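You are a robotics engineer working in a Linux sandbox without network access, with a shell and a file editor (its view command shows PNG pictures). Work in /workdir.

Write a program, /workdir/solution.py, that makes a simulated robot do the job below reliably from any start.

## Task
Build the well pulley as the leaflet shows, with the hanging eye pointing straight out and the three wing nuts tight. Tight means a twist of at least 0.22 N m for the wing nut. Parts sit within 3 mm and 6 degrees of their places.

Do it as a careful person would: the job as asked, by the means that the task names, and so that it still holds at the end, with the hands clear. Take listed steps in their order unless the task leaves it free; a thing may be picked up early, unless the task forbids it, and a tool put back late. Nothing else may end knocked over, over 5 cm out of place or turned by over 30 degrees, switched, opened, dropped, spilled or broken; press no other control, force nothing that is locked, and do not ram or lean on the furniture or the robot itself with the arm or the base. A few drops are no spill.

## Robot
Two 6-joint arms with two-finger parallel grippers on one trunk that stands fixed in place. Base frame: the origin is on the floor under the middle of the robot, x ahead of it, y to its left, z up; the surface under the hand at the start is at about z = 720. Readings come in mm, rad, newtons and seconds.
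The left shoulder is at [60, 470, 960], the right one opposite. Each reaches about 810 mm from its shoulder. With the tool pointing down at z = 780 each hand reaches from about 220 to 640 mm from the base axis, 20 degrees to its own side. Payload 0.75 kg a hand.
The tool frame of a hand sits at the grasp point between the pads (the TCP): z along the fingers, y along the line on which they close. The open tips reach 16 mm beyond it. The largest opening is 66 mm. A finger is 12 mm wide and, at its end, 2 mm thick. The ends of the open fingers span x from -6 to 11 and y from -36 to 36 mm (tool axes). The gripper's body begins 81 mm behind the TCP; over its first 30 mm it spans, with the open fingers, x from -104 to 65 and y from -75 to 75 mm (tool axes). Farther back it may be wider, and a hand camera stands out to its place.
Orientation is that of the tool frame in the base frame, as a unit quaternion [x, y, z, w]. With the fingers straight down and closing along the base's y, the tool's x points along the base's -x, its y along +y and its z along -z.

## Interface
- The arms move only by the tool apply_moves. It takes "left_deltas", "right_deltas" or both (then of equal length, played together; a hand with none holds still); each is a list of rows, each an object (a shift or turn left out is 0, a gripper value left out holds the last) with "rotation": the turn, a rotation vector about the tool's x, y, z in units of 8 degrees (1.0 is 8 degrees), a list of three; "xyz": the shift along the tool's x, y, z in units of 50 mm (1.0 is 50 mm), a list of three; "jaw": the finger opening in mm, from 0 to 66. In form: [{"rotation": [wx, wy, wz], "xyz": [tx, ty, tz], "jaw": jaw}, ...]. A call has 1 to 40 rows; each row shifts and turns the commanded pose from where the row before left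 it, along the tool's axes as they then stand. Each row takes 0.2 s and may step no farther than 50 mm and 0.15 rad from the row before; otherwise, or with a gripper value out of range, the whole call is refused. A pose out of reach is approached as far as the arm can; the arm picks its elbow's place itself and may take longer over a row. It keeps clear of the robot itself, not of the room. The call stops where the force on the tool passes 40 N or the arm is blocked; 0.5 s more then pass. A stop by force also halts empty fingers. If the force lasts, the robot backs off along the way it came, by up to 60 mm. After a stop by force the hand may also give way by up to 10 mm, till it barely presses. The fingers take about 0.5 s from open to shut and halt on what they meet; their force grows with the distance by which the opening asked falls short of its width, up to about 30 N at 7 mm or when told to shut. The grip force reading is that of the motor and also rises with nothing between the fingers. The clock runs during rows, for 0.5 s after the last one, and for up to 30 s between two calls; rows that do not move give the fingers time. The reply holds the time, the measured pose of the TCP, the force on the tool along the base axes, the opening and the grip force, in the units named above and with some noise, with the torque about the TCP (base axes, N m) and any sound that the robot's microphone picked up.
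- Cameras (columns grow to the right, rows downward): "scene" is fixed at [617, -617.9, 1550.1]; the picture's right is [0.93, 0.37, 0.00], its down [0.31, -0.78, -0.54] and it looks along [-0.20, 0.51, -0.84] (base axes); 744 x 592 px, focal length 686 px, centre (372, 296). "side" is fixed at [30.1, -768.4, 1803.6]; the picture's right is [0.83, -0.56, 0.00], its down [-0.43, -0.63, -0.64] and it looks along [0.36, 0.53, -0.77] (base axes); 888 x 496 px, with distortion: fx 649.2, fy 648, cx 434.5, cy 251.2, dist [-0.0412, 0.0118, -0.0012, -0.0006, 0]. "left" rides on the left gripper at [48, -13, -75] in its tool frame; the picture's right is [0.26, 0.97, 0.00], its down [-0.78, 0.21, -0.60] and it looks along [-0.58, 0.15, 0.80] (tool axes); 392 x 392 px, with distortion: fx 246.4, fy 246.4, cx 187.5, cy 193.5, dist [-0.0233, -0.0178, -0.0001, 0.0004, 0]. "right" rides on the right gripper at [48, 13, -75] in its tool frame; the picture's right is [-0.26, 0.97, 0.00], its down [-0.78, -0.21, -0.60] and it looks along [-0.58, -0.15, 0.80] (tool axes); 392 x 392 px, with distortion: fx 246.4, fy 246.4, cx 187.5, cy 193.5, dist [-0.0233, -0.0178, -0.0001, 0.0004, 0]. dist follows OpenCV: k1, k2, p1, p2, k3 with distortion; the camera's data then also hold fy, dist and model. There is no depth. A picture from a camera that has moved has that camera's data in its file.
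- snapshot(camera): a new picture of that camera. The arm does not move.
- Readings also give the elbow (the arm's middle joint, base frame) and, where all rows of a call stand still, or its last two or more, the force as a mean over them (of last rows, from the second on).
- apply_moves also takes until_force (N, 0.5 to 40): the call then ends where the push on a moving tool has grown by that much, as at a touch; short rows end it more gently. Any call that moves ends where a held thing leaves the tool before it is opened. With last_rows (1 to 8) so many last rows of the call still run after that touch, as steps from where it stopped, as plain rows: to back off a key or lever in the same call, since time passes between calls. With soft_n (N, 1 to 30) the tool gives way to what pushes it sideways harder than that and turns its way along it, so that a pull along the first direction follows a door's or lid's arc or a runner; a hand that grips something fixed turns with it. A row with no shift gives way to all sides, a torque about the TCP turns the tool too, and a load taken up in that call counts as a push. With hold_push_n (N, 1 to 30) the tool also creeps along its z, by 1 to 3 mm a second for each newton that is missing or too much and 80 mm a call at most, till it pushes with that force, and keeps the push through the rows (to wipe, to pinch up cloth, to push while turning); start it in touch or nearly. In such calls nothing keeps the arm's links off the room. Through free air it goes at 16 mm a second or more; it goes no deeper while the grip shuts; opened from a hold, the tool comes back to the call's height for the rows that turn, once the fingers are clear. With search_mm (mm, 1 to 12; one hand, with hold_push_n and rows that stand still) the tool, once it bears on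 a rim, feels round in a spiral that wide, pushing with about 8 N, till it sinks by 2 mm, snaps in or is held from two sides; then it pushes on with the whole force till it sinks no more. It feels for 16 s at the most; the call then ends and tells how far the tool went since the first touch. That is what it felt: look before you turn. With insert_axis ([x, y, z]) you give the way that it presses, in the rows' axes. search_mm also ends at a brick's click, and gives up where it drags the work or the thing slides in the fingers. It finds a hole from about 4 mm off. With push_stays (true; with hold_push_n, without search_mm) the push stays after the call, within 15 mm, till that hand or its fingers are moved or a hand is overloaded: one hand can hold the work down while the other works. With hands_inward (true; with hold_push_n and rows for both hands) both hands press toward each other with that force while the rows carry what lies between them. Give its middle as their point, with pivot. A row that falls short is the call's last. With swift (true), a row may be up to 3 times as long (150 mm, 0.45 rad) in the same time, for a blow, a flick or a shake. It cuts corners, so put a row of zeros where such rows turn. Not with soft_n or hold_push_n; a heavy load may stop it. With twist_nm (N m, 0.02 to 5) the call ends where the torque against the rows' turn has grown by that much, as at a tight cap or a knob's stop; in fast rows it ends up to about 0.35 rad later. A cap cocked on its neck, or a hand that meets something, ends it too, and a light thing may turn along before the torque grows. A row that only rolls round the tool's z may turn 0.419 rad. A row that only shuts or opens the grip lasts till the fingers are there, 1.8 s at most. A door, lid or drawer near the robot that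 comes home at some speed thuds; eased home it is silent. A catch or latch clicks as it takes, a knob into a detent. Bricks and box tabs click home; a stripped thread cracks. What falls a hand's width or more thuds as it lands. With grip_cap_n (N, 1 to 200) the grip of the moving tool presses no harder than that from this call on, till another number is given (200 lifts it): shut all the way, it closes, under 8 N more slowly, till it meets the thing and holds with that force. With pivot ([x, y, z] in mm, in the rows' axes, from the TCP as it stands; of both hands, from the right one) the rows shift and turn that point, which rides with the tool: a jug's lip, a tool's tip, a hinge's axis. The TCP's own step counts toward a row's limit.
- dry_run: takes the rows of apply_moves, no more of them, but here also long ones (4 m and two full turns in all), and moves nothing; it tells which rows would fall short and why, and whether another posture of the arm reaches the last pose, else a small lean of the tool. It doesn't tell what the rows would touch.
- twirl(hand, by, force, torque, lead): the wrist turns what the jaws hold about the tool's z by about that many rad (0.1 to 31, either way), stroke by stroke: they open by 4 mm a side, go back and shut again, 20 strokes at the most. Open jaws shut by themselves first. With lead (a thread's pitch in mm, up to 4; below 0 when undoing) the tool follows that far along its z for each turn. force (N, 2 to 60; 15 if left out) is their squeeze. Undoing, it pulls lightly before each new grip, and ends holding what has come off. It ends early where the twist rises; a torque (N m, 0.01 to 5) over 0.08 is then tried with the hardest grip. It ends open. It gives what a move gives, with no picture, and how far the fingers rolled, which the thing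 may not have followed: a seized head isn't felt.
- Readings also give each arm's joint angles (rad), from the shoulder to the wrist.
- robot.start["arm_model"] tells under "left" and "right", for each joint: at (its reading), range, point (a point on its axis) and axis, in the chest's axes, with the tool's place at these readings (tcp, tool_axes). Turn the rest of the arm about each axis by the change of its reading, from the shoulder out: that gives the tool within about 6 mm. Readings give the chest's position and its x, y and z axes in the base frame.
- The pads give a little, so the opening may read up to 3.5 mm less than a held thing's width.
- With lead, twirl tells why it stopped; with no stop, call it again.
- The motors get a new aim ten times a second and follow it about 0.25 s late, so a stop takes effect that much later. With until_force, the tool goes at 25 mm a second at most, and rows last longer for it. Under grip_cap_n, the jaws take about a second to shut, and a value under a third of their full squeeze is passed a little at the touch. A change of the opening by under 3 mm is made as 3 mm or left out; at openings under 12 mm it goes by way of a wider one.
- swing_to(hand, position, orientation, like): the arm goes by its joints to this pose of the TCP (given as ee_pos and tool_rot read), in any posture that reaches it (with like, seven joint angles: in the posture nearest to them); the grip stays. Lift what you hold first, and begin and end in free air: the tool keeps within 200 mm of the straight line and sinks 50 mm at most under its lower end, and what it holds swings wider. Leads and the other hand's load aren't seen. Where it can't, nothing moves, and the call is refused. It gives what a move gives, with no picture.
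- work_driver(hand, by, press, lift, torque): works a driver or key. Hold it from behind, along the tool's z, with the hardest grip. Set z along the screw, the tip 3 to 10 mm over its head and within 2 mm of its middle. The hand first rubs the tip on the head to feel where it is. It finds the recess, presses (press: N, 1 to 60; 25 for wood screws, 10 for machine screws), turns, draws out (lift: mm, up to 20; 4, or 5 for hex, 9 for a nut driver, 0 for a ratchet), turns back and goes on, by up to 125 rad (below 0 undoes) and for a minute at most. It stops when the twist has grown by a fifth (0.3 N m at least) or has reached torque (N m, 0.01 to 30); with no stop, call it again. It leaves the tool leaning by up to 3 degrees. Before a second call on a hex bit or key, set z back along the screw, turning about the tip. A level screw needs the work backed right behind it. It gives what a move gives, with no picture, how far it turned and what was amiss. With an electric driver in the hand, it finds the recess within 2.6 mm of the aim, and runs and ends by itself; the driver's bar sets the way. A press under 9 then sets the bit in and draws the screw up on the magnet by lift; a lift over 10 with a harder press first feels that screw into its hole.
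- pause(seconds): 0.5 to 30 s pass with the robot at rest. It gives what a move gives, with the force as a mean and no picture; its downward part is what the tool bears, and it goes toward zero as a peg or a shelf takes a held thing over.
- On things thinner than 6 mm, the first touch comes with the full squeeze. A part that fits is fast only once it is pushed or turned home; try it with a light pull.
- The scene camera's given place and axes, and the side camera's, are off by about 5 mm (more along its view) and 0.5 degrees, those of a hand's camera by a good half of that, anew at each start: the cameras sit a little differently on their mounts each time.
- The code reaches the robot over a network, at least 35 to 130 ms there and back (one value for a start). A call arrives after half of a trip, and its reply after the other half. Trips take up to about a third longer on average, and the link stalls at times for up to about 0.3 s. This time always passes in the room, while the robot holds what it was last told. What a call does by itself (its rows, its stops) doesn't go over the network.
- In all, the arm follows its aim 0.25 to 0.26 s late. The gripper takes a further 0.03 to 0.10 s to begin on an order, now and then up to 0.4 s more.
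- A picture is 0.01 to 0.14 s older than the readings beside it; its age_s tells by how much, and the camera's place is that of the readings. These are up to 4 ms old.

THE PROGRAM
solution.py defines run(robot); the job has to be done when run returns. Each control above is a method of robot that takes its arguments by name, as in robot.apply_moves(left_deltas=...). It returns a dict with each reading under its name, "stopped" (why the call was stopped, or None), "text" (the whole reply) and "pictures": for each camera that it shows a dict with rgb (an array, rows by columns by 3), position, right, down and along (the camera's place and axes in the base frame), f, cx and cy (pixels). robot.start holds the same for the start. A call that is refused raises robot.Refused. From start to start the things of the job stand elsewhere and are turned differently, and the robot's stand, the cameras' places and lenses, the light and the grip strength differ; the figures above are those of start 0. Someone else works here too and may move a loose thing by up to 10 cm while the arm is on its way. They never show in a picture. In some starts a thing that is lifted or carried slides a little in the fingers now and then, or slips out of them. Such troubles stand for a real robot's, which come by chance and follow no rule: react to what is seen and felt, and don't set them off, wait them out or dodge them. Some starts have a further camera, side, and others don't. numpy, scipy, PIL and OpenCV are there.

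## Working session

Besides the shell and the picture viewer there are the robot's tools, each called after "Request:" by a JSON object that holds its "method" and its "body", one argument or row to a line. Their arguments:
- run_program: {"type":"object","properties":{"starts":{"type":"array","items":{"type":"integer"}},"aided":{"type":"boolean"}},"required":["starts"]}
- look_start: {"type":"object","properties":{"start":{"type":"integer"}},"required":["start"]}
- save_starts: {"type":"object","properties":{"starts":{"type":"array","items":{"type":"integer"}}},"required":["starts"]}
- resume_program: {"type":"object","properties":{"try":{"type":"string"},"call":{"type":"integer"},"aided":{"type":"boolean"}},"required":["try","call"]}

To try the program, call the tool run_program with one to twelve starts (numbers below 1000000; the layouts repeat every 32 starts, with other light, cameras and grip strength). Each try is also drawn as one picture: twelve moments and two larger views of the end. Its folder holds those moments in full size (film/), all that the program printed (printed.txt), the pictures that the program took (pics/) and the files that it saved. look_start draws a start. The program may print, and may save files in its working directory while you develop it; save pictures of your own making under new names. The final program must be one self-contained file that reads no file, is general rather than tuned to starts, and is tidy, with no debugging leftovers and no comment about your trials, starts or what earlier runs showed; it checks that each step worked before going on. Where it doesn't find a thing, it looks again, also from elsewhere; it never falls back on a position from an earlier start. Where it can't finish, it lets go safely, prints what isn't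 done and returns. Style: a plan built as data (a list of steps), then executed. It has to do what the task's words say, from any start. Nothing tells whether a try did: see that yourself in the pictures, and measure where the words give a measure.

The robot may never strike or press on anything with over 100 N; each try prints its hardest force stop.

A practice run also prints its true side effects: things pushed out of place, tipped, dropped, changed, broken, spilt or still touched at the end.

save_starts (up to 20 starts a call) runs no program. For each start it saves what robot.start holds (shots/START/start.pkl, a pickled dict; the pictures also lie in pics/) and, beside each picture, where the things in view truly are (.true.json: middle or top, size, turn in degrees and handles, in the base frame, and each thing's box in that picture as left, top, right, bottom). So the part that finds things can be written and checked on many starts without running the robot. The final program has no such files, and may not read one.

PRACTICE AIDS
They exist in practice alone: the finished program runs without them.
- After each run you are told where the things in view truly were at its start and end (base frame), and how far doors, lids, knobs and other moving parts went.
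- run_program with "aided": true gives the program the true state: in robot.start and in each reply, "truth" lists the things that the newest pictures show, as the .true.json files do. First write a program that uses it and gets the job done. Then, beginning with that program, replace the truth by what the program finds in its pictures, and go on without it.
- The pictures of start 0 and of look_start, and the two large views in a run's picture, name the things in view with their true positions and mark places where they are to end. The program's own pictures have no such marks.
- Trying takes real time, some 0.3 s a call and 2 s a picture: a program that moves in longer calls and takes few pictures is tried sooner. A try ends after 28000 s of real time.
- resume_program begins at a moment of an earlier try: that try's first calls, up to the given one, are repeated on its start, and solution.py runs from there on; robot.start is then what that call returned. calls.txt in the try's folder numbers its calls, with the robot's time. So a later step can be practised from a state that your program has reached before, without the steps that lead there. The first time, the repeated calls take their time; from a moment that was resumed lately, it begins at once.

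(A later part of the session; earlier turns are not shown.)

```bash
cd /workdir; cat src/p5_planning.py
```

```text
# ------------------------------------------------------------------------------------------------------ planning

PAD = vec(3, 0, 11)     # the point of the tool at which things are held
TIP = vec(3, 0, 16)     # and that with which the shut fingers press
SPARE = 13.0            # how much wider than a thing the fingers are opened
SPINS = stack([flat(Z * 0, a) for a in np.arange(24) * 15 * DEG])


class Room:
    """What a hand has to keep clear of: the table and some (shape, pose) pairs; and poses that have served it ill."""

    def __init__(self, pairs, shunned=()):
        self.pairs, self.shunned = pairs, shunned
        self.cloud = np.vstack([Z * 0] + [pose.out(shape.cloud) for shape, pose in pairs])

    CELL, CORNER, CELLS = 2.0, vec(150, -850), (400, 850)

    def _cells(self, points):
        cells = np.rint((points[..., :2] - self.CORNER) / self.CELL).astype(int)
        return tuple(np.clip(cells[..., i], 0, self.CELLS[i] - 1) for i in (0, 1))

    @cached_property
    def relief(self):
        """The height of the room over a grid on the table."""
        relief = np.full(self.CELLS, TABLE)
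        for shape, pose in self.pairs:
            for solid, planes in zip(shape.solids, shape.planes_by_solid):
                window = tuple(slice(cells.min(), cells.max() + 1) for cells in self._cells(pose.out(solid)))
                places = np.moveaxis(np.mgrid[window], 0, -1) * self.CELL + self.CORNER - pose.p[:2]
                normals = planes[:, :3] @ pose.R.T
                upward = normals[:, 2] > 0
                limits = -(places @ normals[:, :2].T + planes[:, 3]) / (normals[:, 2] + np.where(upward, 1e-6, -1e-6))
                top, bottom = limits[..., upward].min(-1), limits[..., ~upward].max(-1)
                relief[window] = np.maximum(relief[window], np.where(top > bottom, top + pose.p[2], 0))
        return relief

    def height(self, points):
        return self.relief[self._cells(points)]

    def misgivings(self, tools):
        return sum(1.5 * np.exp(-((tools.p - pose.p) ** 2).sum(1) / 400 - ((tools.R - pose.R) ** 2).sum((1, 2)) / 0.3)
                   for pose in self.shunned)

    def rough_costs(self, hand, tools, grip, rise):
        """The costs of many poses of a hand that may stay a little higher; infinite also well inside the relief."""
        misgivings, tools = self.misgivings(tools), tools.shifted(Z * rise)
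        costs = pose_costs(hand, tools) + misgivings
        some = np.flatnonzero(np.isfinite(costs))
        fingers = [shape.cloud[::9] + Y * side * grip.openings[1] / 2 for side, shape in FINGERS.items()]
        for probes, least in ((np.vstack(fingers), -4), (BODY.cloud[::4], 3)):
            points = probes @ tools.R[some].transpose(0, 2, 1) + tools.p[some, None]
            fits = (points[..., 2] - self.height(points)).min(1, initial=np.inf) > least
            costs[some[~fits]], some = np.inf, some[fits]
        return costs

    def gap(self, shape, pose, far=30.0):
        """The least distance of a shape from the room, up to far."""
        points, centre = pose.out(shape.cloud), pose.out(shape.centre)
        gap = min(far, points[:, 2].min() - TABLE)
        for other, where in self.pairs:
            near = norm(points - where.out(other.centre), axis=1) < other.radius + gap
            if near.any():
                gap = min(gap, other.distance(where.into(points[near])).min())
        near = (((self.cloud - centre) ** 2).sum(1) < (shape.radius + gap) ** 2) & (self.cloud[:, 2] > points[:, 2].min() - gap)
        return min(gap, shape.distance(pose.into(self.cloud[near])).min()) if near.any() else gap

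    def finger_gap(self, tool, *openings, far=8.0):
        return min(self.gap(shape, tool.shifted(tool.R[:, 1] * side * opening / 2), far)
                   for side, shape in FINGERS.items() for opening in openings)

    def crowding(self, tool, openings):
        """How little room the hand has at a pose: zero for plenty, infinite where it would touch."""
        body = self.gap(BODY, tool, 20)
        if body < 3.5 or self.finger_gap(tool.shifted(Z * 1.5), *openings) < 1:
            return np.inf
        return (20 - body) / 16 + (6 - self.finger_gap(tool.shifted(Z * 5), *openings, far=6)) / 4


@dataclass
class Grip:
    """A way to hold a thing: the tool's pose in the thing's axes, and the width between the fingers."""
    tool: Pose
    width: float
    cost: float = 0.0
    leeway: float = 3.0     # how much higher it still holds

    @property
    def openings(self):
        return self.width, min(self.width + SPARE, 66)


def grips_at(kind, height, width, reach, azimuths=(0,), cost=0.0, leeway=3.0):
    """Grips across a thing's axis, swung about the closing line by up to reach degrees from straight above."""
    own = Room([(SHAPES[kind], flat(Z * 1000))])
    turns = [hand_axes((azimuth + 90) * DEG, swing_by * DEG) for azimuth in azimuths for swing_by in range(-reach, reach + 1, 6)]
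    grips = [Grip(Pose(Z * height - R @ PAD, R), width, cost, leeway) for R in turns]
    return [grip for grip in grips if own.finger_gap(grip.tool.shifted(Z * 1000), width + 4, far=1) > 0.3]


def grips_by_ends(length, azimuths=(0,), sides=(1,), cost=1.0):
    """Grips along a thing's axis."""
    turns = [rot(Z * azimuth * DEG) @ np.array([side * X, side * Z, -Y]).T for azimuth in azimuths for side in sides]
    return [Grip(Pose(Z * length / 2 - R @ PAD, R), length, cost) for R in turns]


def likes(kind):
    """The motions that leave a thing of this kind looking as it did."""
    flip = Pose(Z * SHAPES[kind].corners[:, 2].max(), rot(X * np.pi))
    spins = SPINS[::{"eye": 24, "studded strap": 24, "nut": 12, "drilled strap": 12, "wheel": 6}.get(kind, 1)]
    if kind in ("nut", "studded strap"):
        return spins
    flipped = flip @ spins
    return Pose(np.vstack([spins.p, flipped.p]), np.vstack([spins.R, flipped.R]))


ROUND_ABOUT = range(0, 360, 30)
GRIPS = {
    "studded strap": grips_at("studded strap", 38, 8, 42, ROUND_ABOUT),
    "drilled strap": grips_at("drilled strap", 2.5, 44, 48, (90,)),
    "washer": grips_at("washer", 2.5, 28, 48),
    "bush": grips_at("bush", 19.5, 16, 90) + grips_by_ends(27),
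    "sleeve": grips_at("sleeve", 27, 16, 90) + grips_at("sleeve", 17.5, 16, 90, cost=1.0) + grips_by_ends(35),
    "wheel": grips_at("wheel", 23, 30, 42, range(0, 90, 15)),
    "eye": grips_at("eye", 28.5, 21, 60, ROUND_ABOUT),
    "nut": (grips_at("nut", 14, 39, 180, leeway=4.5) + grips_at("nut", 10, 39, 150, cost=2.0)
            + grips_at("nut", 7, 15, 48, (90,), cost=1.5) + grips_by_ends(9.5, range(-24, 25, 12), (1, -1), 2.0)),
}


@dataclass
class Reach:
    """A pose of a thing that a hand can serve: which one of those offered, how far above it, and the cost."""
    cost: float
    index: int
    rise: float


def cheapest(costs, judge, limit=np.inf, patience=25):
    """The best of some candidates with these least costs; judge(index) gives the further cost and the rise."""
    best = None
    for index in np.argsort(costs)[:patience]:
        if not costs[index] < limit:
            break
        further, rise = judge(index)
        if costs[index] + further < limit:
            best = Reach(costs[index] + further, index, rise)
            limit = best.cost - 0.05
    return best


def pose_costs(hand, tools):
    """The cost of each pose, as far as the arm alone tells it; the closing line should lie level."""
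    lean = np.abs(tools.R[:, 2, 1])
    return (np.maximum(hand.strain(tools), hand.strain(tools.shifted(Z * 25)))
            + np.where((lean < 0.65) & (tools.axis[:, 2] < -0.45), (lean / 0.3) ** 2, np.inf))


def least_tilts(hand, points):
    """How far the fingers have to point away from the shoulder for their tips to reach each point."""
    tilts, length = np.arange(0, 61, 1) * DEG, hand.palm + 16
    offsets = (points - hand.shoulder)[..., None, :]
    wrists = np.hypot(norm(offsets[..., :2], axis=-1) - length * np.sin(tilts), offsets[..., 2] + length * np.cos(tilts))
    reach = abs(hand.upper + hand.fore * np.exp(0.46j))
    return tilts[np.minimum((np.minimum.accumulate(wrists, -1) > reach).sum(-1), len(tilts) - 1)]


def upright_tool(hand, place, yaw, point, roll):
    """The most upright pose with a point of the tool at a place and its x along yaw or against it.

    Of the two, it is the one at which the wrist is nearer to a roll.
    """
    lean = rot(cross(level(heading(place - hand.shoulder)), Z) * least_tilts(hand, place))
    tools = [Pose(place - R @ point, R) for R in (lean @ hand_axes(yaw), lean @ hand_axes(yaw + np.pi))]
    return min(tools, key=lambda tool: abs(hand.solve(tool)[5] - roll))


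def plan_taking(hand, room, grip, poses, limit=np.inf):
    """At which of a thing's like poses a grip takes it best. Close over a surface, the fingers stay a little higher."""
    tools = poses @ grip.tool

    def judge(index):
        rise = np.clip(0.3 - room.finger_gap(tools[index], *grip.openings, far=1), 0, grip.leeway)
        return rise / 4 + room.crowding(tools[index].shifted(Z * rise), grip.openings), rise

    return cheapest(room.rough_costs(hand, tools, grip, 2), judge, limit)


@dataclass
class Goals:
    """Poses in which a thing may be left, with their costs, and how far above them it may be let go."""
    poses: Pose
    costs: np.ndarray
    fall: float = 0.0


def plan_leaving(hand, room, grip, goals, limit=np.inf):
    """In which of the goals a grip leaves a thing best, and how far above it the fingers have to open."""
    tools = goals.poses @ grip.tool

    def judge(index):
        rises = np.r_[0:min(goals.fall, 5):1.5, 6:goals.fall:4, goals.fall]
        best = room.crowding(tools[index].shifted(Z * goals.fall), grip.openings) + goals.fall / 20, goals.fall
        for rise in rises[:-1]:
            tool = tools[index].shifted(Z * rise)
            if np.isfinite(best[0]) and rise / 20 < best[0] and np.isfinite(hand.strain(tool)):
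                best = min(best, (room.crowding(tool, grip.openings) + rise / 20, rise))
        return best

    return cheapest(room.rough_costs(hand, tools, grip, goals.fall) + goals.costs, judge, limit)


@dataclass
class Transfer:
    """How a hand can take a thing to one of some goals; its grip holds for the thing's pose as it is tracked."""
    cost: float
    hand: Hand
    like: Pose
    grip: Grip
    rise: float


def plan_transfer(hands, room, kind, pose, goals, limit):
    """The best way to take a thing from a pose to a goal with one grip, or None."""
    alike = likes(kind)
    poses = pose @ alike
    options = [(grip.cost + pose_costs(hand, poses @ grip.tool).min(), hand, grip) for hand in hands for grip in GRIPS[kind]]
    best = None
    for least, hand, grip in sorted(options, key=lambda option: option[0]):
        if least >= limit:
            break
        least_leave = (pose_costs(hand, goals.poses.shifted(Z * goals.fall) @ grip.tool) + goals.costs).min(initial=np.inf)
        take = least + least_leave < limit and plan_taking(hand, room, grip, poses, limit - grip.cost - least_leave)
        leave = take and plan_leaving(hand, room, grip, goals, limit - grip.cost - take.cost)
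        if leave:
            best = Transfer(grip.cost + take.cost + leave.cost, hand, alike[take.index], grip, take.rise)
            limit = best.cost - 0.05
    return best


def onward_costs(hands, room, kind, poses, goals):
    """For many poses of a thing that lies on its side, about what it costs at least to take it on from there to some goals."""
    alike, costs = likes(kind), np.full(len(poses.p), np.inf)
    alike = alike[np.abs(alike.R[:, 0, 0]) > 0.99]
    for hand in hands:
        for grip in GRIPS[kind]:
            leave = grip.cost + (room.rough_costs(hand, goals.poses @ grip.tool, grip, goals.fall) + goals.costs).min(initial=np.inf)
            for like in alike if np.isfinite(leave) else ():
                some = np.flatnonzero(costs > leave)
                costs[some] = np.minimum(costs[some], leave + room.rough_costs(hand, poses[some] @ like @ grip.tool, grip, 2))
    return costs


def free_spots(room, grounds, radius):
    """Points on the mat and the boards with level, free ground about them."""
    around = np.array([Z * 0] + [level(a) * r for r in np.arange(radius + 6, 0, -4) for a in np.arange(0, 6.28, 4 / r)])
    under = np.array([level(a) * 17 for a in np.arange(8) * np.pi / 4])
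    spots = []
    for shape, pose in grounds:
        x, y, z = shape.solids[0].max(0)
        for spot in pose.out(np.array([(a, b, z) for a in np.arange(20 - x, x, 20) for b in np.arange(20 - y, y, 20)])):
            if room.height(spot + around).max() < spot[2] + 1.5 and room.height(spot + under).min() > spot[2] - 1.5:
                spots.append(spot)
    return np.array(spots).reshape(-1, 3)


def goals_at(spots, kind, tilts):
    """The poses of a thing on spots, turned any way and tilted about its x; tilts maps degrees to costs."""
    shape = SHAPES[kind]
    R = np.vstack([SPINS.R @ rot(X * tilt * DEG) for tilt in tilts])
    offsets = -R @ shape.centre - np.outer((R[:, 2] @ (shape.corners - shape.centre).T).min(1), Z)
    poses = Pose((spots[:, None] + offsets).reshape(-1, 3), np.tile(R, (len(spots), 1, 1)))
    return Goals(poses, np.tile(np.repeat(vec(*tilts.values()), len(SPINS.p)), len(spots)), 1.5)


OUTLOOKS = np.array([hand_axes(yaw * DEG, tilt * DEG) for yaw in range(0, 360, 20) for tilt in (-30, -15, 0, 15)])


def plan_look(hands, room, point, distance, sights):
    """A hand and a pose from which it sees a point, as far as can be from some earlier lines of sight."""
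    def option(hand):
        sight = OUTLOOKS @ hand.mount.R @ unit(vec(0, -0.2, 1))
        tools = Pose(point - sight * distance - OUTLOOKS @ hand.mount.p, OUTLOOKS)
        alike = sum(np.exp(-((sight - earlier) ** 2).sum(1) / 0.25) for earlier in sights)
        effort = np.abs((hand.inverse(tools) - hand.q) * vec(1, 1, 1, 0.3, 0.3, 0.15)).max(1)

        def judge(index):
            eye, tool = point - sight[index] * distance, tools[index]
            blocked = sum(shape.hides(pose.into(point[None]), pose.into(eye), 4)[0] for shape, pose in room.pairs)
            cramped = room.gap(BODY, tool) < 20 or room.finger_gap(tool, 66, far=20) < 15
            return np.inf if cramped else 3.0 * blocked, 0

        reach = cheapest(hand.strain(tools) + room.misgivings(tools) + 3 * alike + 0.5 * effort, judge, patience=60)
        return (reach.cost, hand, tools[reach.index], sight[reach.index]) if reach else (np.inf, None, None, None)

    return min(map(option, hands), key=lambda found: found[0])[1:]


def plan_way(hand, room, goal, load=None, clearance=22, pace=26):
    """A path of the joints to goal that arches over the room. The load is the held (shape, pose in the tool)."""
    def gap(q):
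        tool = hand.true(q)
        gaps = [room.gap(BODY, tool), room.finger_gap(tool, hand.width, far=30)]
        return min(gaps + [room.gap(load[0], tool @ load[1])] if load else gaps)

    def path(arch, shares):
        height = np.clip(np.minimum(shares, 1 - shares) / 0.25, 0, 1) * (arch > 0)
        along = shares if arch == 0 else np.clip((shares - 0.1) / 0.8, 0, 1)
        return hand.q + np.outer(along, goal - hand.q) - np.outer(np.sin(height * np.pi / 2), vec(0, arch, 0, 0, 0, 0))

    length = np.abs((goal - hand.q) * vec(550, 550, 450, 220, 220, 190)).max()
    ends, best = (gap(hand.q), gap(goal)), None
    for arch in (0, 0.03, 0.07, 0.15, 0.25, 0.4, 0.6):
        steps = (length + 1100 * arch) / pace
        shares = np.linspace(0, 1, int(steps * 1.3) + 3)[1:-1]
        from_ends = steps * pace / 3 * np.c_[shares, 1 - shares]
        needed = np.minimum(clearance, (np.array(ends) - 2 + from_ends / 2).min(1))
        lack = max(need - gap(q) for need, q in zip(needed, path(arch, shares)))
        if best is None or lack < best[0] - 2:
            best = lack, path(arch, eased(steps))
        if lack <= 0:
            break
    if best[0] > 16:
        raise Trouble(f"the {hand.name} hand finds no free way")
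    return best[1]
```

```bash
cd /workdir; cat src/p7_scout.py; cat src/p8_handling.py | head -120
```

```text
KINDS = ["mat", "parts board", "wheel board", "leaflet", "studded strap", "drilled strap", "wheel", "eye", "washer",
         "washer", "bush", "sleeve", "nut", "nut", "nut"]
HOMES = {"mat": KINDS[4:5], "wheel board": KINDS[5:7], "parts board": KINDS[7:]}
# Places from which the left hand surveys the table (the right one mirrors them): x, y, yaw and tilt in degrees.
RASTERS = [[(410, 430, -10, -5), (440, 290, 30, -5), (320, 270, -20, -5), (320, 110, 10, -5), (440, 120, -30, -5),
            (390, 150, -25, 22)],
           [(310, 430, 20, -5), (450, 380, -50, -10), (380, 250, 0, 10), (450, 190, 50, -10), (340, 40, -10, 5),
            (420, 60, 0, 22)]]
WORK_AREA = vec(250, -540), vec(690, 520)
LOW_LEVELS, HIGH_LEVELS = (1, 8, 16), (25, 35, 47)
LARGE = ("studded strap", "drilled strap", "wheel")
PLAIN = 0.12        # the merit from which a sighting counts


class Scout(Rig):
    """Moves the hands about the room and finds the things in it."""

    def __init__(self, robot):
        super().__init__(robot, KINDS)
        self.mat, self.parts_board, self.wheel_board, self.leaflet, self.base = self.tracker.things[:5]
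        self.shunned = []
        self.places = [Z * 0]     # where parts have been seen for sure

    def all(self, kind):
        return [thing for thing in self.tracker.things if thing.kind == kind]

    def held(self, hand):
        return next((thing for thing in self.tracker.known() if thing.holder is hand), None)

    def with_parts(self, thing):
        return [thing] + [part for part in self.tracker.known() if part.holder is thing]

    def support(self, thing):
        """How much of the outline of a thing and the parts on it the last pictures bore out, as far as they showed it."""
        parts = self.with_parts(thing)
        return (1 + sum(part.shown * part.support for part in parts)) / (1 + sum(part.shown for part in parts))

    def refit(self, views, thing, doubts, good=0.45):
        """Fits pictures with ever more doubt about a thing till the fit is good, and keeps the best. Returns its support."""
        before, fits = self.tracker.state(), []
        for doubt in doubts:
            self.tracker.restore(before)
            self.tracker.doubt(thing, doubt)
            self.tracker.update(views)
            fits.append((self.support(thing) - 0.04 * len(fits), self.tracker.state()))
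            if self.support(thing) > good:
                break
        self.tracker.restore(max(fits, key=lambda fit: fit[0])[1])
        return self.support(thing)

    def others(self, but):
        """The known things, but for one and what it carries."""
        return [thing for thing in self.tracker.known() if but is None or but not in (thing, thing.holder)]

    def room(self, *without):
        """The known things. Beyond them to both sides, the table is taken to be cluttered."""
        pairs = [(thing.shape, self.where(thing)) for thing in self.tracker.known()
                 if not isinstance(thing.holder, Hand) and thing not in without]
        pairs.append((SHAPES["stand"], flat(Z * TABLE)))
        for side, board in ((1, self.wheel_board), (-1, self.parts_board)):
            if board.pose is not None:
                edge = max(side * board.pose.p[1] + 90, *(side * place[1] for place in self.places)) + 110
                pairs.append((SHAPES["clutter"], flat((board.pose.p[0] + 200, side * edge, TABLE), np.pi * (side < 0))))
        return Room(pairs, self.shunned)

    # Moving about

    def go(self, hand, q, jaw=None):
        thing = self.held(hand)
        # At full reach the shoulder barely lifts the studded strap, so that is carried low and slowly.
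        care = {"clearance": 4, "pace": 8} if thing is self.base else {}
        self.follow(hand, plan_way(hand, self.room(), q, thing and (thing.shape, thing.pose), **care), jaw)

    def park(self, hand):
        home = vec(0.25 if hand is self.right else -0.25, -0.25, 2.0, 0, 1.35, 0)
        if np.abs(hand.q - home).max() > 0.15:
            self.go(hand, home)

    def travel(self, hand, tool, jaw=None):
        """Takes a hand to a pose in free air or to a little short of it, with the other one out of the way."""
        self.park(self.left if hand is self.right else self.right)
        postures = (hand.solve(tool.shifted(-level(heading(tool.p - hand.shoulder)) * short)) for short in range(0, 13, 3))
        q = next(filter(hand.reaches, postures), None)
        try:
            if q is None:
                raise Trouble(f"the {hand.name} hand cannot reach {tool.p.round()}")
            self.go(hand, q, jaw)
        except Trouble:
            self.shunned.append(tool)
            raise

    def rise(self, hand, height):
        """Lifts a hand straight up, and draws it in where the arm would come out straight."""
        goal = hand.tool.shifted(Z * height)
        for _ in range(12):
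            if hand.reaches(hand.solve(goal)):
                break
            goal = goal.shifted(-Z * height / 20 - 2 * level(hand.q[0]))
        self.straight(hand, goal, 6)
        if hand.tool.p[2] < goal.p[2] - 8:
            self.straight(hand, goal, 6)

    # Finding

    def look_at(self, points, distance, but=None, hands=None):
        """Pictures of some points, each from another side; they also correct what is known of the other things."""
        views, sights = [], []
        for point in points:
            hand, tool, sight = plan_look(hands or self.hands.values(), self.room(but), point, distance, sights[-2:])
            if hand is not None:
                self.travel(hand, tool, None if self.held(hand) else 66)
                views.append(self.look(hand, self.others(but)))
                sights.append(sight)
        return views

    def look_over(self, centre, but=None):
        corners = [vec(centre[0] + x, centre[1] + y, TABLE + 10) for x, y in ((-70, -70), (70, -70), (70, 70), (-70, 70), (0, 0))]
        return self.look_at(corners, 215, but)

    def raster(self, number):
        views = []
        for hand, side in ((self.left, 1), (self.right, -1)):
            for x, y, yaw, tilt in RASTERS[number % len(RASTERS)]:
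                self.travel(hand, Pose(vec(x, side * y, 930), hand_axes(side * yaw * DEG, tilt * DEG)), 66)
                views.append(self.view(hand))
        return views

    def search(self, views, low, high, cell, but=None, on_top=False):
        """A search that passes over the known things; on_top, it also takes in what lies on the large parts."""
        search = Search(views, low, high, cell)
        for thing in self.others(but):
            if on_top and thing.kind in LARGE:
                search.taken.append((thing.shape, self.where(thing)))
            elif thing.kind in GROUNDS:
                for overhead in search.overheads:
                    overhead.mute(thing.shape, thing.pose)
            elif not isinstance(thing.holder, Hand):
                search.cover(thing.shape, self.where(thing))
        return search

    def find_grounds(self, views):
        """Finds the boards, which calibrate the arms, and then the leaflet and the mat."""
        def accept(thing, sighting, least, doubt):
            if sighting.merit < least:
                raise Trouble(f"the {thing.kind} is not to be seen")
            self.tracker.put(thing, sighting.pose, vec(doubt, doubt, 0.1, 0.001, 0.001, doubt / 180))

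        def fit(thing, hand, least, rough=False):
            self.tracker.update([view for view in views if view.name == hand.name], [thing], rough)
            if thing.support < least:
                raise Trouble(f"the pictures do not agree on where the {thing.kind} is")

        search = Search(views, *WORK_AREA, 4, 60)
        for board, hand, span in ((self.parts_board, self.right, (-500, -50)), (self.wheel_board, self.left, (50, 500))):
            accept(board, search.find_ground(board.kind, *span), 0.3, 20)
            fit(board, hand, 0.6, rough=True)
        self.tracker.update(views, [])
        accept(self.leaflet, find_leaflet(views), 0.7, 0)
        search = Search(views, *WORK_AREA, 4, 60)
        search.cover(self.leaflet.shape, self.leaflet.pose)
        accept(self.mat, search.find_ground("mat", -200, 200), 0.3, 8)
        for hand in (self.right, self.left):
            fit(self.mat, hand, 0.5)
        self.tracker.update(views, [])
        accept(self.leaflet, find_leaflet(views), 0.7, 0)

    def adopt(self, thing, pose, views):
        """Starts to track a thing that has been sighted. A small one that seems about to stand on the ground does so."""
        spread, view = vec(1, 1, 1, *[1.2 / thing.shape.radius] * 3), min(views, key=lambda view: norm(view.pose.p - pose.p))
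        if thing.shape.radius < 30 and min(pose.tilt, np.pi - pose.tilt * (thing.kind != "nut")) < 22 * DEG:
            top = pose.out(Z * thing.shape.corners[:, 2].max() * (pose.axis[2] > 0))
            pose, spread[3:5] = pose.turned(swing(pose.axis, Z * np.sign(pose.axis[2])), top), 0.015
            corners = pose.out(thing.shape.corners)
            foot = corners[corners[:, 2] < corners[:, 2].min() + 1]
            rise = min(self.room(thing).height(foot) - foot[:, 2], key=abs)
            if abs(rise) < 8:
                pose, spread[2] = pose.shifted((top - view.pose.p) * rise / (top - view.pose.p)[2]), 0.3
        if thing is self.base:
            pose = pose @ flat(Z * 0, np.pi * (pose.yaw > 0))
            if self.on_mat(pose):
                pose, spread[2:5] = flat((*pose.p[:2], TABLE + 5), pose.yaw), (0.1, 0.001, 0.001)
        self.tracker.put(thing, pose, spread, seen_by=view)

    def on_mat(self, pose):
        ends = self.mat.pose.into(pose.out(np.outer((-PITCH, PITCH), X)))
        return bool(np.all(np.abs(ends[:, :2]) < (132, 75)) and pose.tilt < 3 * DEG and pose.p[2] < TABLE + 8.5)

    def find_parts(self, things, views, low, high, levels=LOW_LEVELS):
        """Searches pictures for those of some things that are missing."""
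        search = self.search(views, low, high, 1.5)
        for kind in dict.fromkeys(thing.kind for thing in things):
            missing = [thing for thing in things if thing.kind == kind and thing.pose is None]
            for sighting in search.sightings(kind, 2 * len(missing) + 3, levels) if missing else []:
                if missing and sighting.merit > PLAIN and not overlaps(kind, sighting.pose, search.taken):
                    self.adopt(missing.pop(), sighting.pose, views)
                    search.cover(SHAPES[kind], sighting.pose)
                    self.places.append(sighting.pose.p)

    def survey(self):
        """Finds the mat, the boards, the leaflet and the parts about them."""
        for number in range(3):
            views = self.raster(number)
            saved = self.tracker.state()
            try:
                self.find_grounds(views)
                break
            except Trouble:
                self.tracker.restore(saved)
                if number == 2:
                    raise
        for home, kinds in HOMES.items():
            centre = self.all(home)[0].pose.p
            near = views + (self.look_over(centre) if home == "parts board" else [])
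            self.tracker.update(views, [])
            self.find_parts([thing for thing in self.tracker.things if thing.kind in kinds], near,
                            centre - (165, 165, 0), centre + (165, 165, 0))
        for thing in self.tracker.things:
            if thing.pose is None:
                self.locate(thing)

    def lose(self, thing):
        thing.lost_at = self.where(thing).out(thing.shape.centre)
        thing.pose = thing.holder = None

    def inspect(self, thing):
        """Looks closely where a loose thing is thought to be, and takes its pose anew. False if it isn't there."""
        expected, centre, radius = thing.pose, thing.pose.out(thing.shape.centre), thing.shape.radius
        lowest = thing.pose.out(thing.shape.corners)[:, 2].min() - TABLE
        on_top = any(other.shape.distance(self.where(other).into(centre[None]))[0] < min(radius, 25)
                     for other in self.others(thing) if other.kind in LARGE)
        views = []
        for count in (2, 1):
            views += self.look_at([centre] * (len(views) + count), 130 + radius, thing)[len(views):]
            if not views:
                break
            search = self.search(views, centre - 23, centre + 23, 0.75 if radius < 30 else 1.5, thing, on_top)
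            found = search.sightings(thing.kind, 4, [max(lowest + change, 0) for change in (-4, 1)], leaning=True)
            before, fits = self.tracker.state(), []
            for sighting in found[:2] + [search.refine(thing.kind, expected)]:
                if sighting.merit > 0.7 * PLAIN:
                    self.adopt(thing, sighting.pose, views)
                    self.tracker.update(views, [thing])
                    if thing.support > thing.least_support + (0.1 if sighting.merit > PLAIN else 0.3):
                        fits.append((thing.support + sighting.merit, self.tracker.state()))
                    self.tracker.restore(before)
            if fits:
                self.tracker.restore(max(fits, key=lambda fit: fit[0])[1])
                self.places.append(thing.pose.p)
                return True
        self.lose(thing)
        return False

    def locate(self, thing):
        """Makes sure where a loose thing is: where it was last seen, near there or anywhere on the table."""
        if thing.pose is not None and self.inspect(thing):
            return
        last, refuted = thing.lost_at, []
        for number in range(last is None, 3):
            views = self.raster(number) if number else self.look_over(last)
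            area = WORK_AREA if number else (last - 165, last + 165)
            for levels, on_top in ((LOW_LEVELS, False), (HIGH_LEVELS, True), (LOW_LEVELS, True)):
                for sighting in self.search(views, *area, 1.5, thing, on_top).sightings(thing.kind, 6, levels)[:2]:
                    place = sighting.pose.out(thing.shape.centre)
                    if sighting.merit > 0.7 * PLAIN and all(norm(place - other) > 12 for other in refuted):
                        self.adopt(thing, sighting.pose, views)
                        if self.inspect(thing):
                            return
                        refuted.append(place)
        thing.lost_at = last
        raise Trouble(f"the {thing.kind} is nowhere to be seen")


# ------------------------------------------------------------------------------------------------------ handling

SLIDE = vec(3, 0.3, 3, 0.03, 0.25, 0.05)     # how far a held thing may have slid in the fingers
SHOVE = vec(1, 1, 0, 0, 0, 0.014)            # a small push of a thing over the table
ASTRAY = vec(2, 2, 2, 0.1, 0.1, 0.1)         # the doubt about a thing that has yet to be looked for


class Handler(Scout):
    """Takes things and sets them down."""

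    def lower(self, hand, goal, point, step=2.0, slack=(0.25, 1.0, 0.8 * DEG)):
        """Lowers a point of the tool to its place at goal, till it is there, bears on something or goes astray.

        Returns how far above its place the point has stayed.
        """
        def height():
            return (hand.tool.out(point) - goal.out(point))[2]

        def stray():
            return vec(norm((hand.tool.out(point) - goal.out(point))[:2]), norm(rotvec(goal.R @ hand.tool.R.T)))

        forces, push, allowed = [], 0.0, stray() + (5, 6 * DEG)
        for _ in range(80):
            before = height()
            if before < 0.6 or np.any(stray() > allowed):
                break
            wanted = min(step, before) + push
            self.follow(hand, [hand.correction(goal.shifted(Z * (before - wanted)), point, slack)], free=False)
            moved = before - height()
            if moved > 0.4 * min(step, before):
                forces.append(hand.force[2])
                if not push:
                    hand.learn(hand.sent, moved)
                push = 0.5 * push if moved < step else 0.0
            elif push > 12 or (push > 1 and hand.force[2] > max(np.median(forces or [4]), 2) + 4):
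                break
            else:
                push += 1.6
        return height()

    def reach_for(self, hand, thing, tool, opening, depth, sink=0.0):
        """Brings the open fingers from above to a pose that tool() gives anew after each picture of a thing.

        Depth is how far the thing stands up between the fingers; they may sink a little more to meet the ground.
        """
        def above(height):
            goal = tool()
            return goal.shifted(unit(Z - goal.R[:, 1] * goal.R[2, 1]) * height)

        def watch():
            watched = thing.holder or thing
            if self.refit([self.view(hand)], watched, np.outer((0, 2, 5), SHOVE)) < watched.least_support + 0.03:
                self.shunned.append(tool())
                raise Trouble(f"the {thing.kind} is not where it was seen")

        self.travel(hand, above(max(depth, 10) + 22), opening)
        watch()
        self.straight(hand, above(depth + 5), 8)
        watch()
        self.settle(hand, above(depth + 4), PAD, (0.8, 2), 3)
        if self.lower(hand, above(0), PAD, 3.0) > 3:
            self.shunned.append(tool())
            raise Trouble(f"the fingers met something on their way to the {thing.kind}")
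        self.settle(hand, above(0), PAD, (0.9, 1.2), 3, free=False)
        if sink:
            self.lower(hand, above(-sink), PAD, 1.5)
        if hand.force[2] > 3:
            self.relax(hand)
        self.look(hand)

    def jostle(self, point):
        """Allows for the board at a point to have slid under the fingers, with what lies on it."""
        def over(board, place):
            return board.shape.distance(board.pose.into(vec(*place[:2], TABLE + 4)[None]))[0] < 15

        for board in (self.parts_board, self.wheel_board):
            if over(board, point):
                self.tracker.doubt(board, 1.5 * SHOVE, [thing for thing in self.tracker.known() if thing.kind in LOOKS
                                                        and thing.holder is None and over(board, thing.pose.p)])

    def take(self, thing, plan, lift=45):
        hand, grip = plan.hand, plan.grip
        thing.pose = thing.origin = thing.pose @ plan.like

        def tool():
            return (thing.pose @ grip.tool).shifted(Z * plan.rise)

        depth = thing.pose.out(thing.shape.corners)[:, 2].max() - tool().out(Z * 16)[2]
        self.reach_for(hand, thing, tool, grip.openings[1], depth, min(plan.rise, 1.2))
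        self.set_jaw(hand, 0)
        self.jostle(thing.pose.p)
        if abs(hand.width + 1 - grip.width) > 3.5:
            self.shunned.append(tool())
            width = hand.width
            self.set_jaw(hand, grip.openings[1])
            raise Trouble(f"the fingers shut to {width} mm on the {thing.kind}")
        held = hand.tool.inv() @ thing.pose
        middle = held.out(grip.tool.out(PAD))
        held = held.turned(swing(held.R @ grip.tool.R[:, 1], Y), middle).shifted(-Y * middle[1])
        self.tracker.put(thing, held, (0.7, 0.4, 0.7, 0.015, 0.04, 0.015), hand)
        hand.gripped = hand.width
        hand.unsettle()
        self.rise(hand, lift)
        self.check_hold(hand, thing)

    def still_holds(self, hand):
        return hand.width > max(hand.gripped - 5, 2)

    def check_hold(self, hand, thing):
        """Looks at a held thing, which may have slid in the fingers or out of them."""
        if not self.still_holds(hand):
            raise Trouble(f"the {thing.kind} has slipped out of the fingers")
        self.tracker.doubt(thing, (0.3, 0.05, 0.3, 0.003, 0.015, 0.003))
        if thing is not self.base:
            self.tracker.doubt(self.base, 0.4 * SHOVE)
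        view = self.view(hand)
        if self.refit([view], thing, np.outer((0, 1, 2.5), SLIDE), 0.8) < thing.least_support + 0.03:
            raise Trouble(f"the {thing.kind} has turned in the fingers")
```

```bash
cd /workdir; cat src/p8_handling.py | tail -n +121; cat src/p9a_building.py
```

```text
        return view

    def held_grip(self, hand, thing):
        return Grip(thing.pose.inv(), hand.gripped + 1)

    def let_go(self, hand, thing):
        self.tracker.put(thing, self.where(thing), (1.5, 1.5, 1, 0.02, 0.02, 0.03))
        self.set_jaw(hand, min(hand.gripped + 1 + SPARE, 66))
        self.jostle(thing.pose.p)
        hand.unsettle()

    def set_down(self, hand, thing, goals, lift=40):
        leave = plan_leaving(hand, self.room(), self.held_grip(hand, thing), goals)
        if leave is None:
            raise Trouble(f"the hand finds no place for the {thing.kind} as it holds it")

        def tool(height):
            return goals.poses[leave.index].shifted(Z * height) @ thing.pose.inv()

        self.travel(hand, tool(lift))
        self.check_hold(hand, thing)
        self.straight(hand, tool(8), 6)
        self.settle(hand, tool(7), thing.pose.out(thing.shape.centre), (2, 2), 2)
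        self.lower(hand, tool(-2), thing.pose.out(thing.shape.centre))
        self.relax(hand)
        self.let_go(hand, thing)
        self.rise(hand, 45)

    def drag_clear(self, thing):
        """Presses the fingertips on a thing that no grip can take, and drags it toward free and level ground."""
        room, points, centre = self.room(thing), thing.pose.out(thing.shape.cloud), thing.pose.out(thing.shape.centre)
        about = np.array([way * r for way in SPINS.R[:, 0] for r in (0.5 * thing.shape.radius, thing.shape.radius + 10)])

        def blocked(way):
            return max((room.height(points + way * far) - points[:, 2]).max() for far in (8, 16, 24))

        def hindrance(way):
            return max(blocked(way), 1.5) + np.abs(room.height(centre + 25 * way + about) - points[:, 2].min()).mean()

        way, hand = min(SPINS.R[:, 0], key=hindrance), self.nearer_hand(centre)
        top = points[np.argmax(points[:, 2] - 0.5 * norm((points - centre)[:, :2], axis=1))]
        tools = Pose(top - OUTLOOKS @ TIP, OUTLOOKS)
        reach = cheapest(hand.strain(tools) + room.misgivings(tools),
                         lambda index: (room.crowding(tools[index].shifted(Z * 2), [0]), 0), patience=60)
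        if reach and blocked(way) < 3:
            touch = thing.pose.inv() @ tools[reach.index]
            self.reach_for(hand, thing, lambda: thing.pose @ touch, 0, 3)
            self.lower(hand, hand.tool.shifted(-Z * 6), PAD, 1.5)
            self.straight(hand, hand.tool.shifted(25 * way - 2 * Z), 4, free=False)
            self.jostle(centre)
            self.tracker.put(thing, thing.pose.shifted(18 * way), ASTRAY)
            self.rise(hand, 45)

    def nearer_hand(self, point):
        return min(self.hands.values(), key=lambda hand: norm(point - hand.shoulder))

    def plan(self, thing, goals, limit=12.0):
        return plan_transfer(self.hands.values(), self.room(thing), thing.kind, thing.pose, goals, limit)

    def spots_for(self, thing):
        """Some free places on the mat and the boards."""
        grounds = [(ground.shape, ground.pose) for ground in (self.mat, self.parts_board, self.wheel_board)]
        spots = free_spots(self.room(thing), grounds, max(thing.shape.radius, 24))
        if thing is not self.base and len(spots):
            spots = spots[self.base.shape.distance(self.base.pose.into(spots)) > 55]
        return spots[::1 + len(spots) // 45]

    def put_away(self, hand, thing):
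        """Sets a held thing down on a free place, or else where it came from."""
        tilts = {0: 0, 88: 1.5, 117: 2} if thing.kind == "nut" else {0: 0, 90: 0} if thing.shape.radius < 30 else {0: 0}
        back = Goals(thing.origin @ likes(thing.kind), np.zeros(len(likes(thing.kind).p)), 6)
        for goals in (goals_at(self.spots_for(thing), thing.kind, tilts), back):
            if plan_leaving(hand, self.room(), self.held_grip(hand, thing), goals):
                return self.set_down(hand, thing, goals)
        place = thing.origin.out(thing.shape.centre) - self.where(thing).out(thing.shape.centre)
        goal = hand.tool.shifted(place)
        self.travel(hand, goal.shifted(Z * 45))
        self.lower(hand, goal, PAD, 3.0)
        self.let_go(hand, thing)

    def recover(self):
        """Brings both hands into free air, empty."""
        for hand in self.hands.values():
            thing = self.held(hand)
            if thing and not self.still_holds(hand):
                self.lose(thing)
            if not self.held(hand) and hand.grip_force > 5:
                self.set_jaw(hand, min(hand.width + SPARE, 66))
            if hand.tool.p[2] < TABLE + 100 and self.held(hand) is not self.base:
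                self.rise(hand, max(TABLE + 110 - hand.tool.p[2], 30))
            if self.held(hand):
                self.put_away(hand, thing)

    def give_up_holds(self):
        """Lowers what the hands still hold on to whatever is under it, and lets it go."""
        for hand in self.hands.values():
            thing = self.held(hand)
            if thing:
                with suppress(Trouble):
                    self.lower(hand, hand.tool.shifted(Z * (TABLE - hand.tool.p[2])), PAD, 4.0)
                self.let_go(hand, thing)
                self.rise(hand, 45)


# ------------------------------------------------------------------------------------------------------ building

@dataclass(frozen=True)
class Seat:
    """Where a part belongs, in the studded strap's axes: along it, and over its foot."""
    kind: str
    along: float
    height: float

    def pose(self, height=None, yaw=0.0):
        return flat((self.along, 0, self.height if height is None else height), yaw)

    @property
    def reached(self):
        """The height to which the part slips by itself; a nut stops where its thread bears."""
        return STUD_TOP - 4 if self.kind == "nut" else self.height


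LOW_WASHER, BUSH, WHEEL, HIGH_WASHER = Seat("washer", 0, 4), Seat("bush", 0, 8), Seat("wheel", 0, 8), Seat("washer", 0, 35)
SLEEVE, EYE, TOP_STRAP = Seat("sleeve", -PITCH, 4), Seat("eye", PITCH, 4), Seat("drilled strap", 0, 39)
NUTS = [Seat("nut", along, 43) for along in (PITCH, 0, -PITCH)]
SLANTS = {"nut": (12, 24, 30), "bush": (8,), "sleeve": (8,)}     # degrees from which a part that can lie rights itself
SEATED = vec(0.4, 0.4, 0.4, 0.01, 0.01, 0.03)     # the doubt about a part on a stud
HOPS = [level(2.4 * i) * radius for i, radius in enumerate((0, 0, 0.7, 0.7, 0.7, 1.3, 1.3, 1.3, 1.3, 2, 2, 2, 2))]


def stands(thing):
    return (thing.pose.axis[2] if thing.kind == "nut" else abs(thing.pose.axis[2])) > 0.8


class Stacker(Handler):
    """Puts the parts on the studs."""

    def __init__(self, robot):
        super().__init__(robot)
        self.seated = {}

    def stud(self, seat, height=STUD_TOP):
        return self.base.pose.out(seat.pose(height).p)

    # The studded strap

    def building_costs(self, poses):
        """How awkward it is to build with the studded strap at each of some poses; infinite where it has no room."""
        studs = np.array([seat.pose(STUD_TOP).p for seat in NUTS]) @ poses.R.transpose(0, 2, 1) + poses.p[:, None]
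        left, right = (least_tilts(hand, studs) / DEG for hand in self.hands.values())
        pulley = np.vstack([self.base.shape.cloud[::5]] + [seat.pose().out(SHAPES[seat.kind].cloud[::5]) for seat in (WHEEL, EYE)])
        points = pulley @ poses.R.transpose(0, 2, 1) + poses.p[:, None]
        free = np.all([(points[..., 2] - self.room(self.base).height(points + level(a) * 8)).min(1) > -1.5
                       for a in np.arange(4) * np.pi / 2], 0)
        turned = np.abs(np.arctan2(poses.R[:, 0, 0], -poses.R[:, 1, 0])) / DEG
        # The right hand brings the small parts; the left one has to bring the large ones to the middle.
        bringing = 0.3 * right.max(1) + 0.2 * left[:, 1] + 2 * np.maximum(left[:, 1] - 30, 0)
        return np.where(free, np.minimum(left, right).max(1) + bringing + 0.1 * turned, np.inf)

    def lay_out(self):
        """Sees that the studded strap lies flat on the mat, where both hands reach its studs."""
        places = [flat((x, y, 5), turn * DEG) for x in range(-48, 49, 8) for y in range(-58, 11, 17) for turn in range(-18, 19, 6)]
        places = stack([place for place in places if np.all(np.abs(place.out(np.outer((-PITCH, PITCH), X))[:, :2]) < (125, 60))])
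        for _ in range(3):
            self.locate(self.base)
            poses = self.mat.pose @ places
            costs = self.building_costs(poses)
            if self.on_mat(self.base.pose) and self.building_costs(self.base.pose[None])[0] <= costs.min() + 8:
                return
            goals = Goals(poses, (costs - costs.min()) / 4, 1.5)
            plan = self.plan(self.base, goals)
            if plan is None:
                raise Trouble("no grip takes the studded strap to the mat")
            self.take(self.base, plan, 12)
            self.set_down(plan.hand, self.base, goals, 12)
        raise Trouble("the studded strap does not stay where it is laid")

    # Bringing a part to its stud

    def seat_goals(self, seat):
        spins = {"eye": SPINS[:1], "drilled strap": SPINS[::12]}.get(seat.kind, SPINS)
        fall = {"washer": 8, "bush": 32, "sleeve": 34, "nut": 0}.get(seat.kind, 3)
        poses = self.base.pose @ seat.pose(seat.reached) @ spins
        return Goals(poses, np.zeros(len(spins.p)), fall)

    def rearrange(self, thing, seat, lying):
        """Moves a part to a free place from which it is easier to fit, upright if one grip can do that well.

        False if no grip moves it.
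        """
        hands, spots = self.hands.values(), self.spots_for(thing)
        reach = np.min([least_tilts(hand, spots) ** 2 + least_tilts(hand, self.stud(seat)) ** 2 for hand in hands], 0)
        # A part that is let go at a slant rights itself.
        slants = {0: 0} | {sign * tilt: tilt / 20 for tilt in SLANTS.get(thing.kind, ()) for sign in (1, -1)}
        upright = goals_at(spots, thing.kind, slants)
        upright.costs += np.repeat(2 * reach, len(slants) * len(SPINS.p))
        goals, plan = upright, self.plan(thing, upright, 16.0)
        if lying and (plan is None or plan.cost > 5):
            turned = goals_at(spots, thing.kind, {117: 2.0, 88: 2.5} if thing.kind == "nut" else {90: 2.0})
            turned.costs += onward_costs(hands, self.room(thing), thing.kind, turned.poses, upright)
            better = self.plan(thing, turned, plan.cost if plan else 22.0)
            goals, plan = (turned, better) if better else (goals, plan)
        if plan:
            self.take(thing, plan)
            self.set_down(plan.hand, thing, goals)
        return plan is not None

    def choose(self, seat):
        """The loose part to fit next. One that is missing or close to the pulley may be in the way, and comes first."""
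        def rank(thing):
            in_the_way = thing.pose is None or self.base.shape.distance(self.base.pose.into(thing.pose.p[None]))[0] < 45
            return thing.tries + (-2.5 if in_the_way else thing.pose.tilt / 4)

        thing = min((thing for thing in self.all(seat.kind) if thing.holder is None), key=rank)
        thing.tries += 1
        return thing

    def fetch(self, thing, seat):
        """Takes a loose part so that it can go on to its stud; returns the hand."""
        for moves in range(4):
            lying = thing.kind in SLANTS and not stands(thing)
            plan = self.plan(thing, self.seat_goals(seat), 2.5 + moves if lying else 7 + 5 * moves)
            if plan or moves == 3 or not self.rearrange(thing, seat, lying):
                break
            self.locate(thing)
        plan = plan or self.plan(thing, self.seat_goals(seat), 16.0)
        if plan is None:
            self.drag_clear(thing)
            raise Trouble(f"no grip takes the {thing.kind} to its stud")
        self.take(thing, plan)
        return plan.hand

    def put_on(self, hand, thing, seat):
        """Lowers a held part over its stud, and lets it go at its seat or as near to it as the hand can come."""
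        leave = plan_leaving(hand, self.room(), self.held_grip(hand, thing), self.seat_goals(seat))
        if leave is None:
            raise Trouble(f"the hand cannot bring the {thing.kind} to its stud as it holds it")

        def tool(height):
            goal = self.seat_goals(seat).poses[leave.index]
            return Pose(self.stud(seat, height), goal.R) @ thing.pose.inv()

        def foot():
            return self.base.pose.into(self.where(thing).p) - X * seat.along

        def watch():
            view = self.check_hold(hand, thing)
            if self.support(self.base) < 0.33 and self.refit([view], self.base, np.outer((2, 5), SHOVE)) < 0.4:
                raise Trouble("the studded strap is not where it was seen")

        def enter(gate, hops):
            for aside in hops:
                watch()
                self.settle(hand, tool(gate + 2.5).shifted(aside), thing.pose.p, (0.55, 1.2), 7)
                short = self.lower(hand, tool(gate - 6).shifted(aside), thing.pose.p, 2.5, slack)
                watch()
                if foot()[2] < gate - 2.4 and norm(foot()[:2]) < 4:
                    return True
                if short > 3 and seat is not TOP_STRAP and norm(foot()[:2]) < 4:
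                    self.tracker.touch(thing, self.base, self.joints(), gate - 0.2)
                self.rise(hand, 3.5 + max(gate + 2.5 - foot()[2], 2))
            return False

        def slide(height):
            """Lowers the part along the stud, which guides it; the hand turns no more."""
            self.lower(hand, hand.tool.shifted(self.stud(seat, height) - self.where(thing).p), thing.pose.p, 3.5, slack)

        slack = (0.25, 1.0, (0.3 if seat is TOP_STRAP else 0.8) * DEG)
        self.travel(hand, tool(STUD_TOP + 22))
        watch()
        self.straight(hand, tool(STUD_TOP + 8), 6)
        if not enter(STUD_TOP, HOPS):
            raise Trouble(f"the {thing.kind} does not go on to its stud")
        if seat is WHEEL:
            slide(HIGH_WASHER.height + 5)
            enter(HIGH_WASHER.height, HOPS[1:5])
        # A part that has swivelled in the fingers would jam on the stud, but slides down once it is let go.
        if seat.kind != "nut" and (self.where(thing).tilt < 7 * DEG or thing.shape.radius > 30):
            slide(seat.height + leave.rise)
        height = foot()[2]
        if seat is TOP_STRAP:
            self.shake(hand)
        self.let_go(hand, thing)
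        self.expect_on(thing, seat)
        self.rise(hand, STUD_TOP + 28 - height)

    def shake(self, hand):
        """Shakes the drilled strap between loose fingers, so that it drops off the shoulders under the threads."""
        star = np.repeat([sign * level(angle)[:2] for angle in vec(0, 90, 45, 135) * DEG for sign in (1, -1)] + [(0, 0)], 3, 0)
        self.relax(hand, 0)
        self.set_jaw(hand, 48)
        self.send(hand, hand.rows_for([hand.aim + vec(0.65 * u, 0, 0, 0, 1.5 * v, 0) * DEG for u, v in star]))
        self.tracker.doubt(self.base, 2 * SHOVE)

    def expect_on(self, thing, seat):
        self.tracker.put(thing, seat.pose(seat.reached, (self.base.pose.inv() @ self.where(thing)).yaw), SEATED, self.base)
        self.seated[seat] = thing

    # Checking and correcting what is on the studs

    def look_again(self):
        """Makes sure where the studded strap is, with what is on it."""
        if self.base.pose is not None:
            views = self.look_at([self.base.pose.p + Z * 25] * 2, 210, self.base)
            if self.refit(views, self.base, np.outer((2, 6, 12), SHOVE), 0.7) > 0.5:
                return
        if WHEEL in self.seated:
            self.find_by_wheel()
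        elif self.mat.pose is not None:
            self.locate(self.base)

    def find_by_wheel(self):
        """Finds the studded strap under the wheel, and how it is turned about that."""
        last = self.base.pose
        views = self.look_over(last.p, self.base)
        wheel = self.search(views, last.p - 130, last.p + 130, 1.5, self.base).sightings("wheel", 3, [5 + WHEEL.height])[0]
        place = np.r_[wheel.pose.out(SHAPES["wheel"].centre)[:2], last.p[2]]
        scenes = [(view, [(SHAPES["wheel"], wheel.pose)]) for view in views]
        pose = max((flat(place, last.yaw + turn * DEG) for turn in range(-70, 71, 2)),
                   key=lambda each: edge_share(scenes, self.base.shape, each))
        self.tracker.put(self.base, pose, (1, 1, 1, 0.01, 0.01, 0.02), seen_by=views[-1])
        if self.refit(views[-2:], self.base, np.outer((1, 4), SHOVE), 0.7) < 0.5:
            self.base.pose = last
            raise Trouble("the pulley is nowhere to be seen")

    def measure(self, seat, hand=None):
        """Finds how high on its stud a part is and how it is turned, in a picture from a hand or in two new ones.

        False if the pictures do not show it there.
        """
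        def evidence(height, yaw):
            return edge_share(scenes, thing.shape, self.base.pose @ seat.pose(height, yaw))

        thing = self.seated[seat]
        self.tracker.doubt(self.base, 1.5 * SHOVE)
        point = self.where(thing).out(thing.shape.centre)
        views = [self.look(hand, self.others(thing))] if hand else self.look_at([point] * 2, 130 + thing.shape.radius, thing)
        scenes = [(view, self.tracker.hiders(view, thing)) for view in views]
        height = expected = float(np.clip(thing.pose.p[2], seat.height, seat.reached))
        covered = TOP_STRAP in self.seated and seat.height < TOP_STRAP.height
        heights = [seat.height] if covered else [expected, *np.arange(seat.height, STUD_TOP + 1.5)]
        yaw, turns = thing.pose.yaw, {"eye": range(-90, 91, 2), "wheel": range(-45, 45, 4), "nut": range(-90, 90, 5)}.get(seat.kind)
        for _ in range(2 if turns else 1):
            yaw += DEG * max(turns or [0], key=lambda turn: evidence(height, yaw + turn * DEG) * (1 + 0.2 / (1 + (turn / 12) ** 2)))
            height = max(heights, key=lambda each: evidence(each, yaw) * (1.25 if each == expected else 1))
        self.tracker.put(thing, seat.pose(height, yaw), SEATED, self.base)
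        self.tracker.update(views, [thing])
        return thing.support > 0.36

    def press_home(self, seat):
        """Presses a part down its stud with the fingertips."""
        thing, hand = self.seated[seat], self.nearer_hand(self.stud(seat))
        length = thing.shape.corners[:, 2].max()
        top = max(thing.pose.p[2] + length, STUD_TOP) + 12
        tool = upright_tool(hand, self.stud(seat, top), self.base.pose.yaw, TIP, 0)
        self.travel(hand, tool, 22 if seat is WHEEL else 11)
        self.look(hand)
        for aside in HOPS[1:5]:
            goal = Pose(self.stud(seat, seat.height + length - 1) + aside - tool.R @ TIP, tool.R)
            if self.lower(hand, goal, Z * 16, 3.0) < 2.5:
                break
        self.rise(hand, top + 15 - seat.height - length)

    def foot_on_stud(self, thing, seat):
        """The height of the foot of a part that has been found on its stud; None if it is elsewhere."""
        half = thing.shape.corners[:, 2].max() / 2
        x, y, z = self.base.pose.into(thing.pose.out(Z * half))
        return z - half if stands(thing) and np.hypot(x - seat.along, y) < 3 and z - half < STUD_TOP - 2 else None

    def bring(self, thing, seat):
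        """Takes a part to its stud and lets it go there; returns the hand."""
        hand = self.fetch(thing, seat)
        try:
            self.put_on(hand, thing, seat)
        except Trouble:
            # A part that has slipped right over its stud is first looked for there.
            if not self.still_holds(hand) and norm((self.where(thing).p - self.stud(seat))[:2]) < 5:
                self.tracker.put(thing, self.base.pose @ seat.pose(seat.reached), ASTRAY)
            raise
        return hand

    def fit(self, seat):
        """Puts a part on its stud, and sees that it has gone down to its seat."""
        hand, highest = None, seat.reached + 2.2
        if seat not in self.seated:
            thing = self.choose(seat)
            self.locate(thing)
            foot = self.foot_on_stud(thing, seat)
            if foot is None:
                hand = self.bring(thing, seat)
            else:
                self.expect_on(thing, seat)
                if foot < highest:
                    return
        thing = self.seated[seat]
        if hand and self.measure(seat, hand) and thing.pose.p[2] < highest:
            return
        for _ in range(3):
            if not self.measure(seat):
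                break
            if thing.pose.p[2] < highest:
                return
            self.press_home(seat)
        del self.seated[seat]
        self.tracker.put(thing, self.where(thing), ASTRAY)
        raise Trouble(f"the {thing.kind} is not seen on its seat")

    def bed_strap(self):
        """Sees that both ends of the drilled strap have come right down, and shakes it again till they have."""
        strap = self.seated[TOP_STRAP]
        for shakes in range(4):
            views = self.look_at([self.stud(TOP_STRAP, 40)] * 2, 180, strap)
            self.tracker.doubt(strap, (0.7, 0.7, 1.5, 0.01, 0.012, 0.01))
            self.tracker.update(views)
            if strap.pose.out(np.outer((-PITCH, PITCH), X))[:, 2].max() < TOP_STRAP.height + 1.5 + 0.25 * shakes:
                return
            hand = self.nearer_hand(self.stud(TOP_STRAP))
            self.reach_for(hand, strap, lambda: upright_tool(hand, self.stud(TOP_STRAP, 42), self.base.pose.yaw, PAD, 0), 60, 20)
            self.shake(hand)
            self.set_jaw(hand, 60)
            self.rise(hand, 45)
        raise Trouble("the drilled strap stays on the shoulders of the studs")

    def aim_eye(self):
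        """Turns the eye straight out, by closing the fingers on its ring where that should be."""
        eye = self.seated[EYE]
        for pinches in range(12):
            if not self.measure(EYE):
                raise Trouble("the eye is not seen on its seat")
            if abs(eye.pose.yaw) < min(1.5 + 1.2 * pinches, 4) * DEG:
                return
            yaw = eye.pose.yaw - np.clip(eye.pose.yaw, -9 * DEG, 9 * DEG)
            hand = self.nearer_hand(self.stud(EYE))

            def tool():
                ring = self.base.pose @ EYE.pose(yaw=yaw)
                return upright_tool(hand, ring.out(vec(EYE_REACH, 0, 17.5)), ring.yaw, PAD, 0)

            self.reach_for(hand, eye, tool, 66, 30)
            self.set_jaw(hand, 41)
            self.set_jaw(hand, 60)
            self.rise(hand, 50)
            eye.pose = EYE.pose(eye.pose.p[2], yaw)
        raise Trouble("the eye does not stay straight")
```

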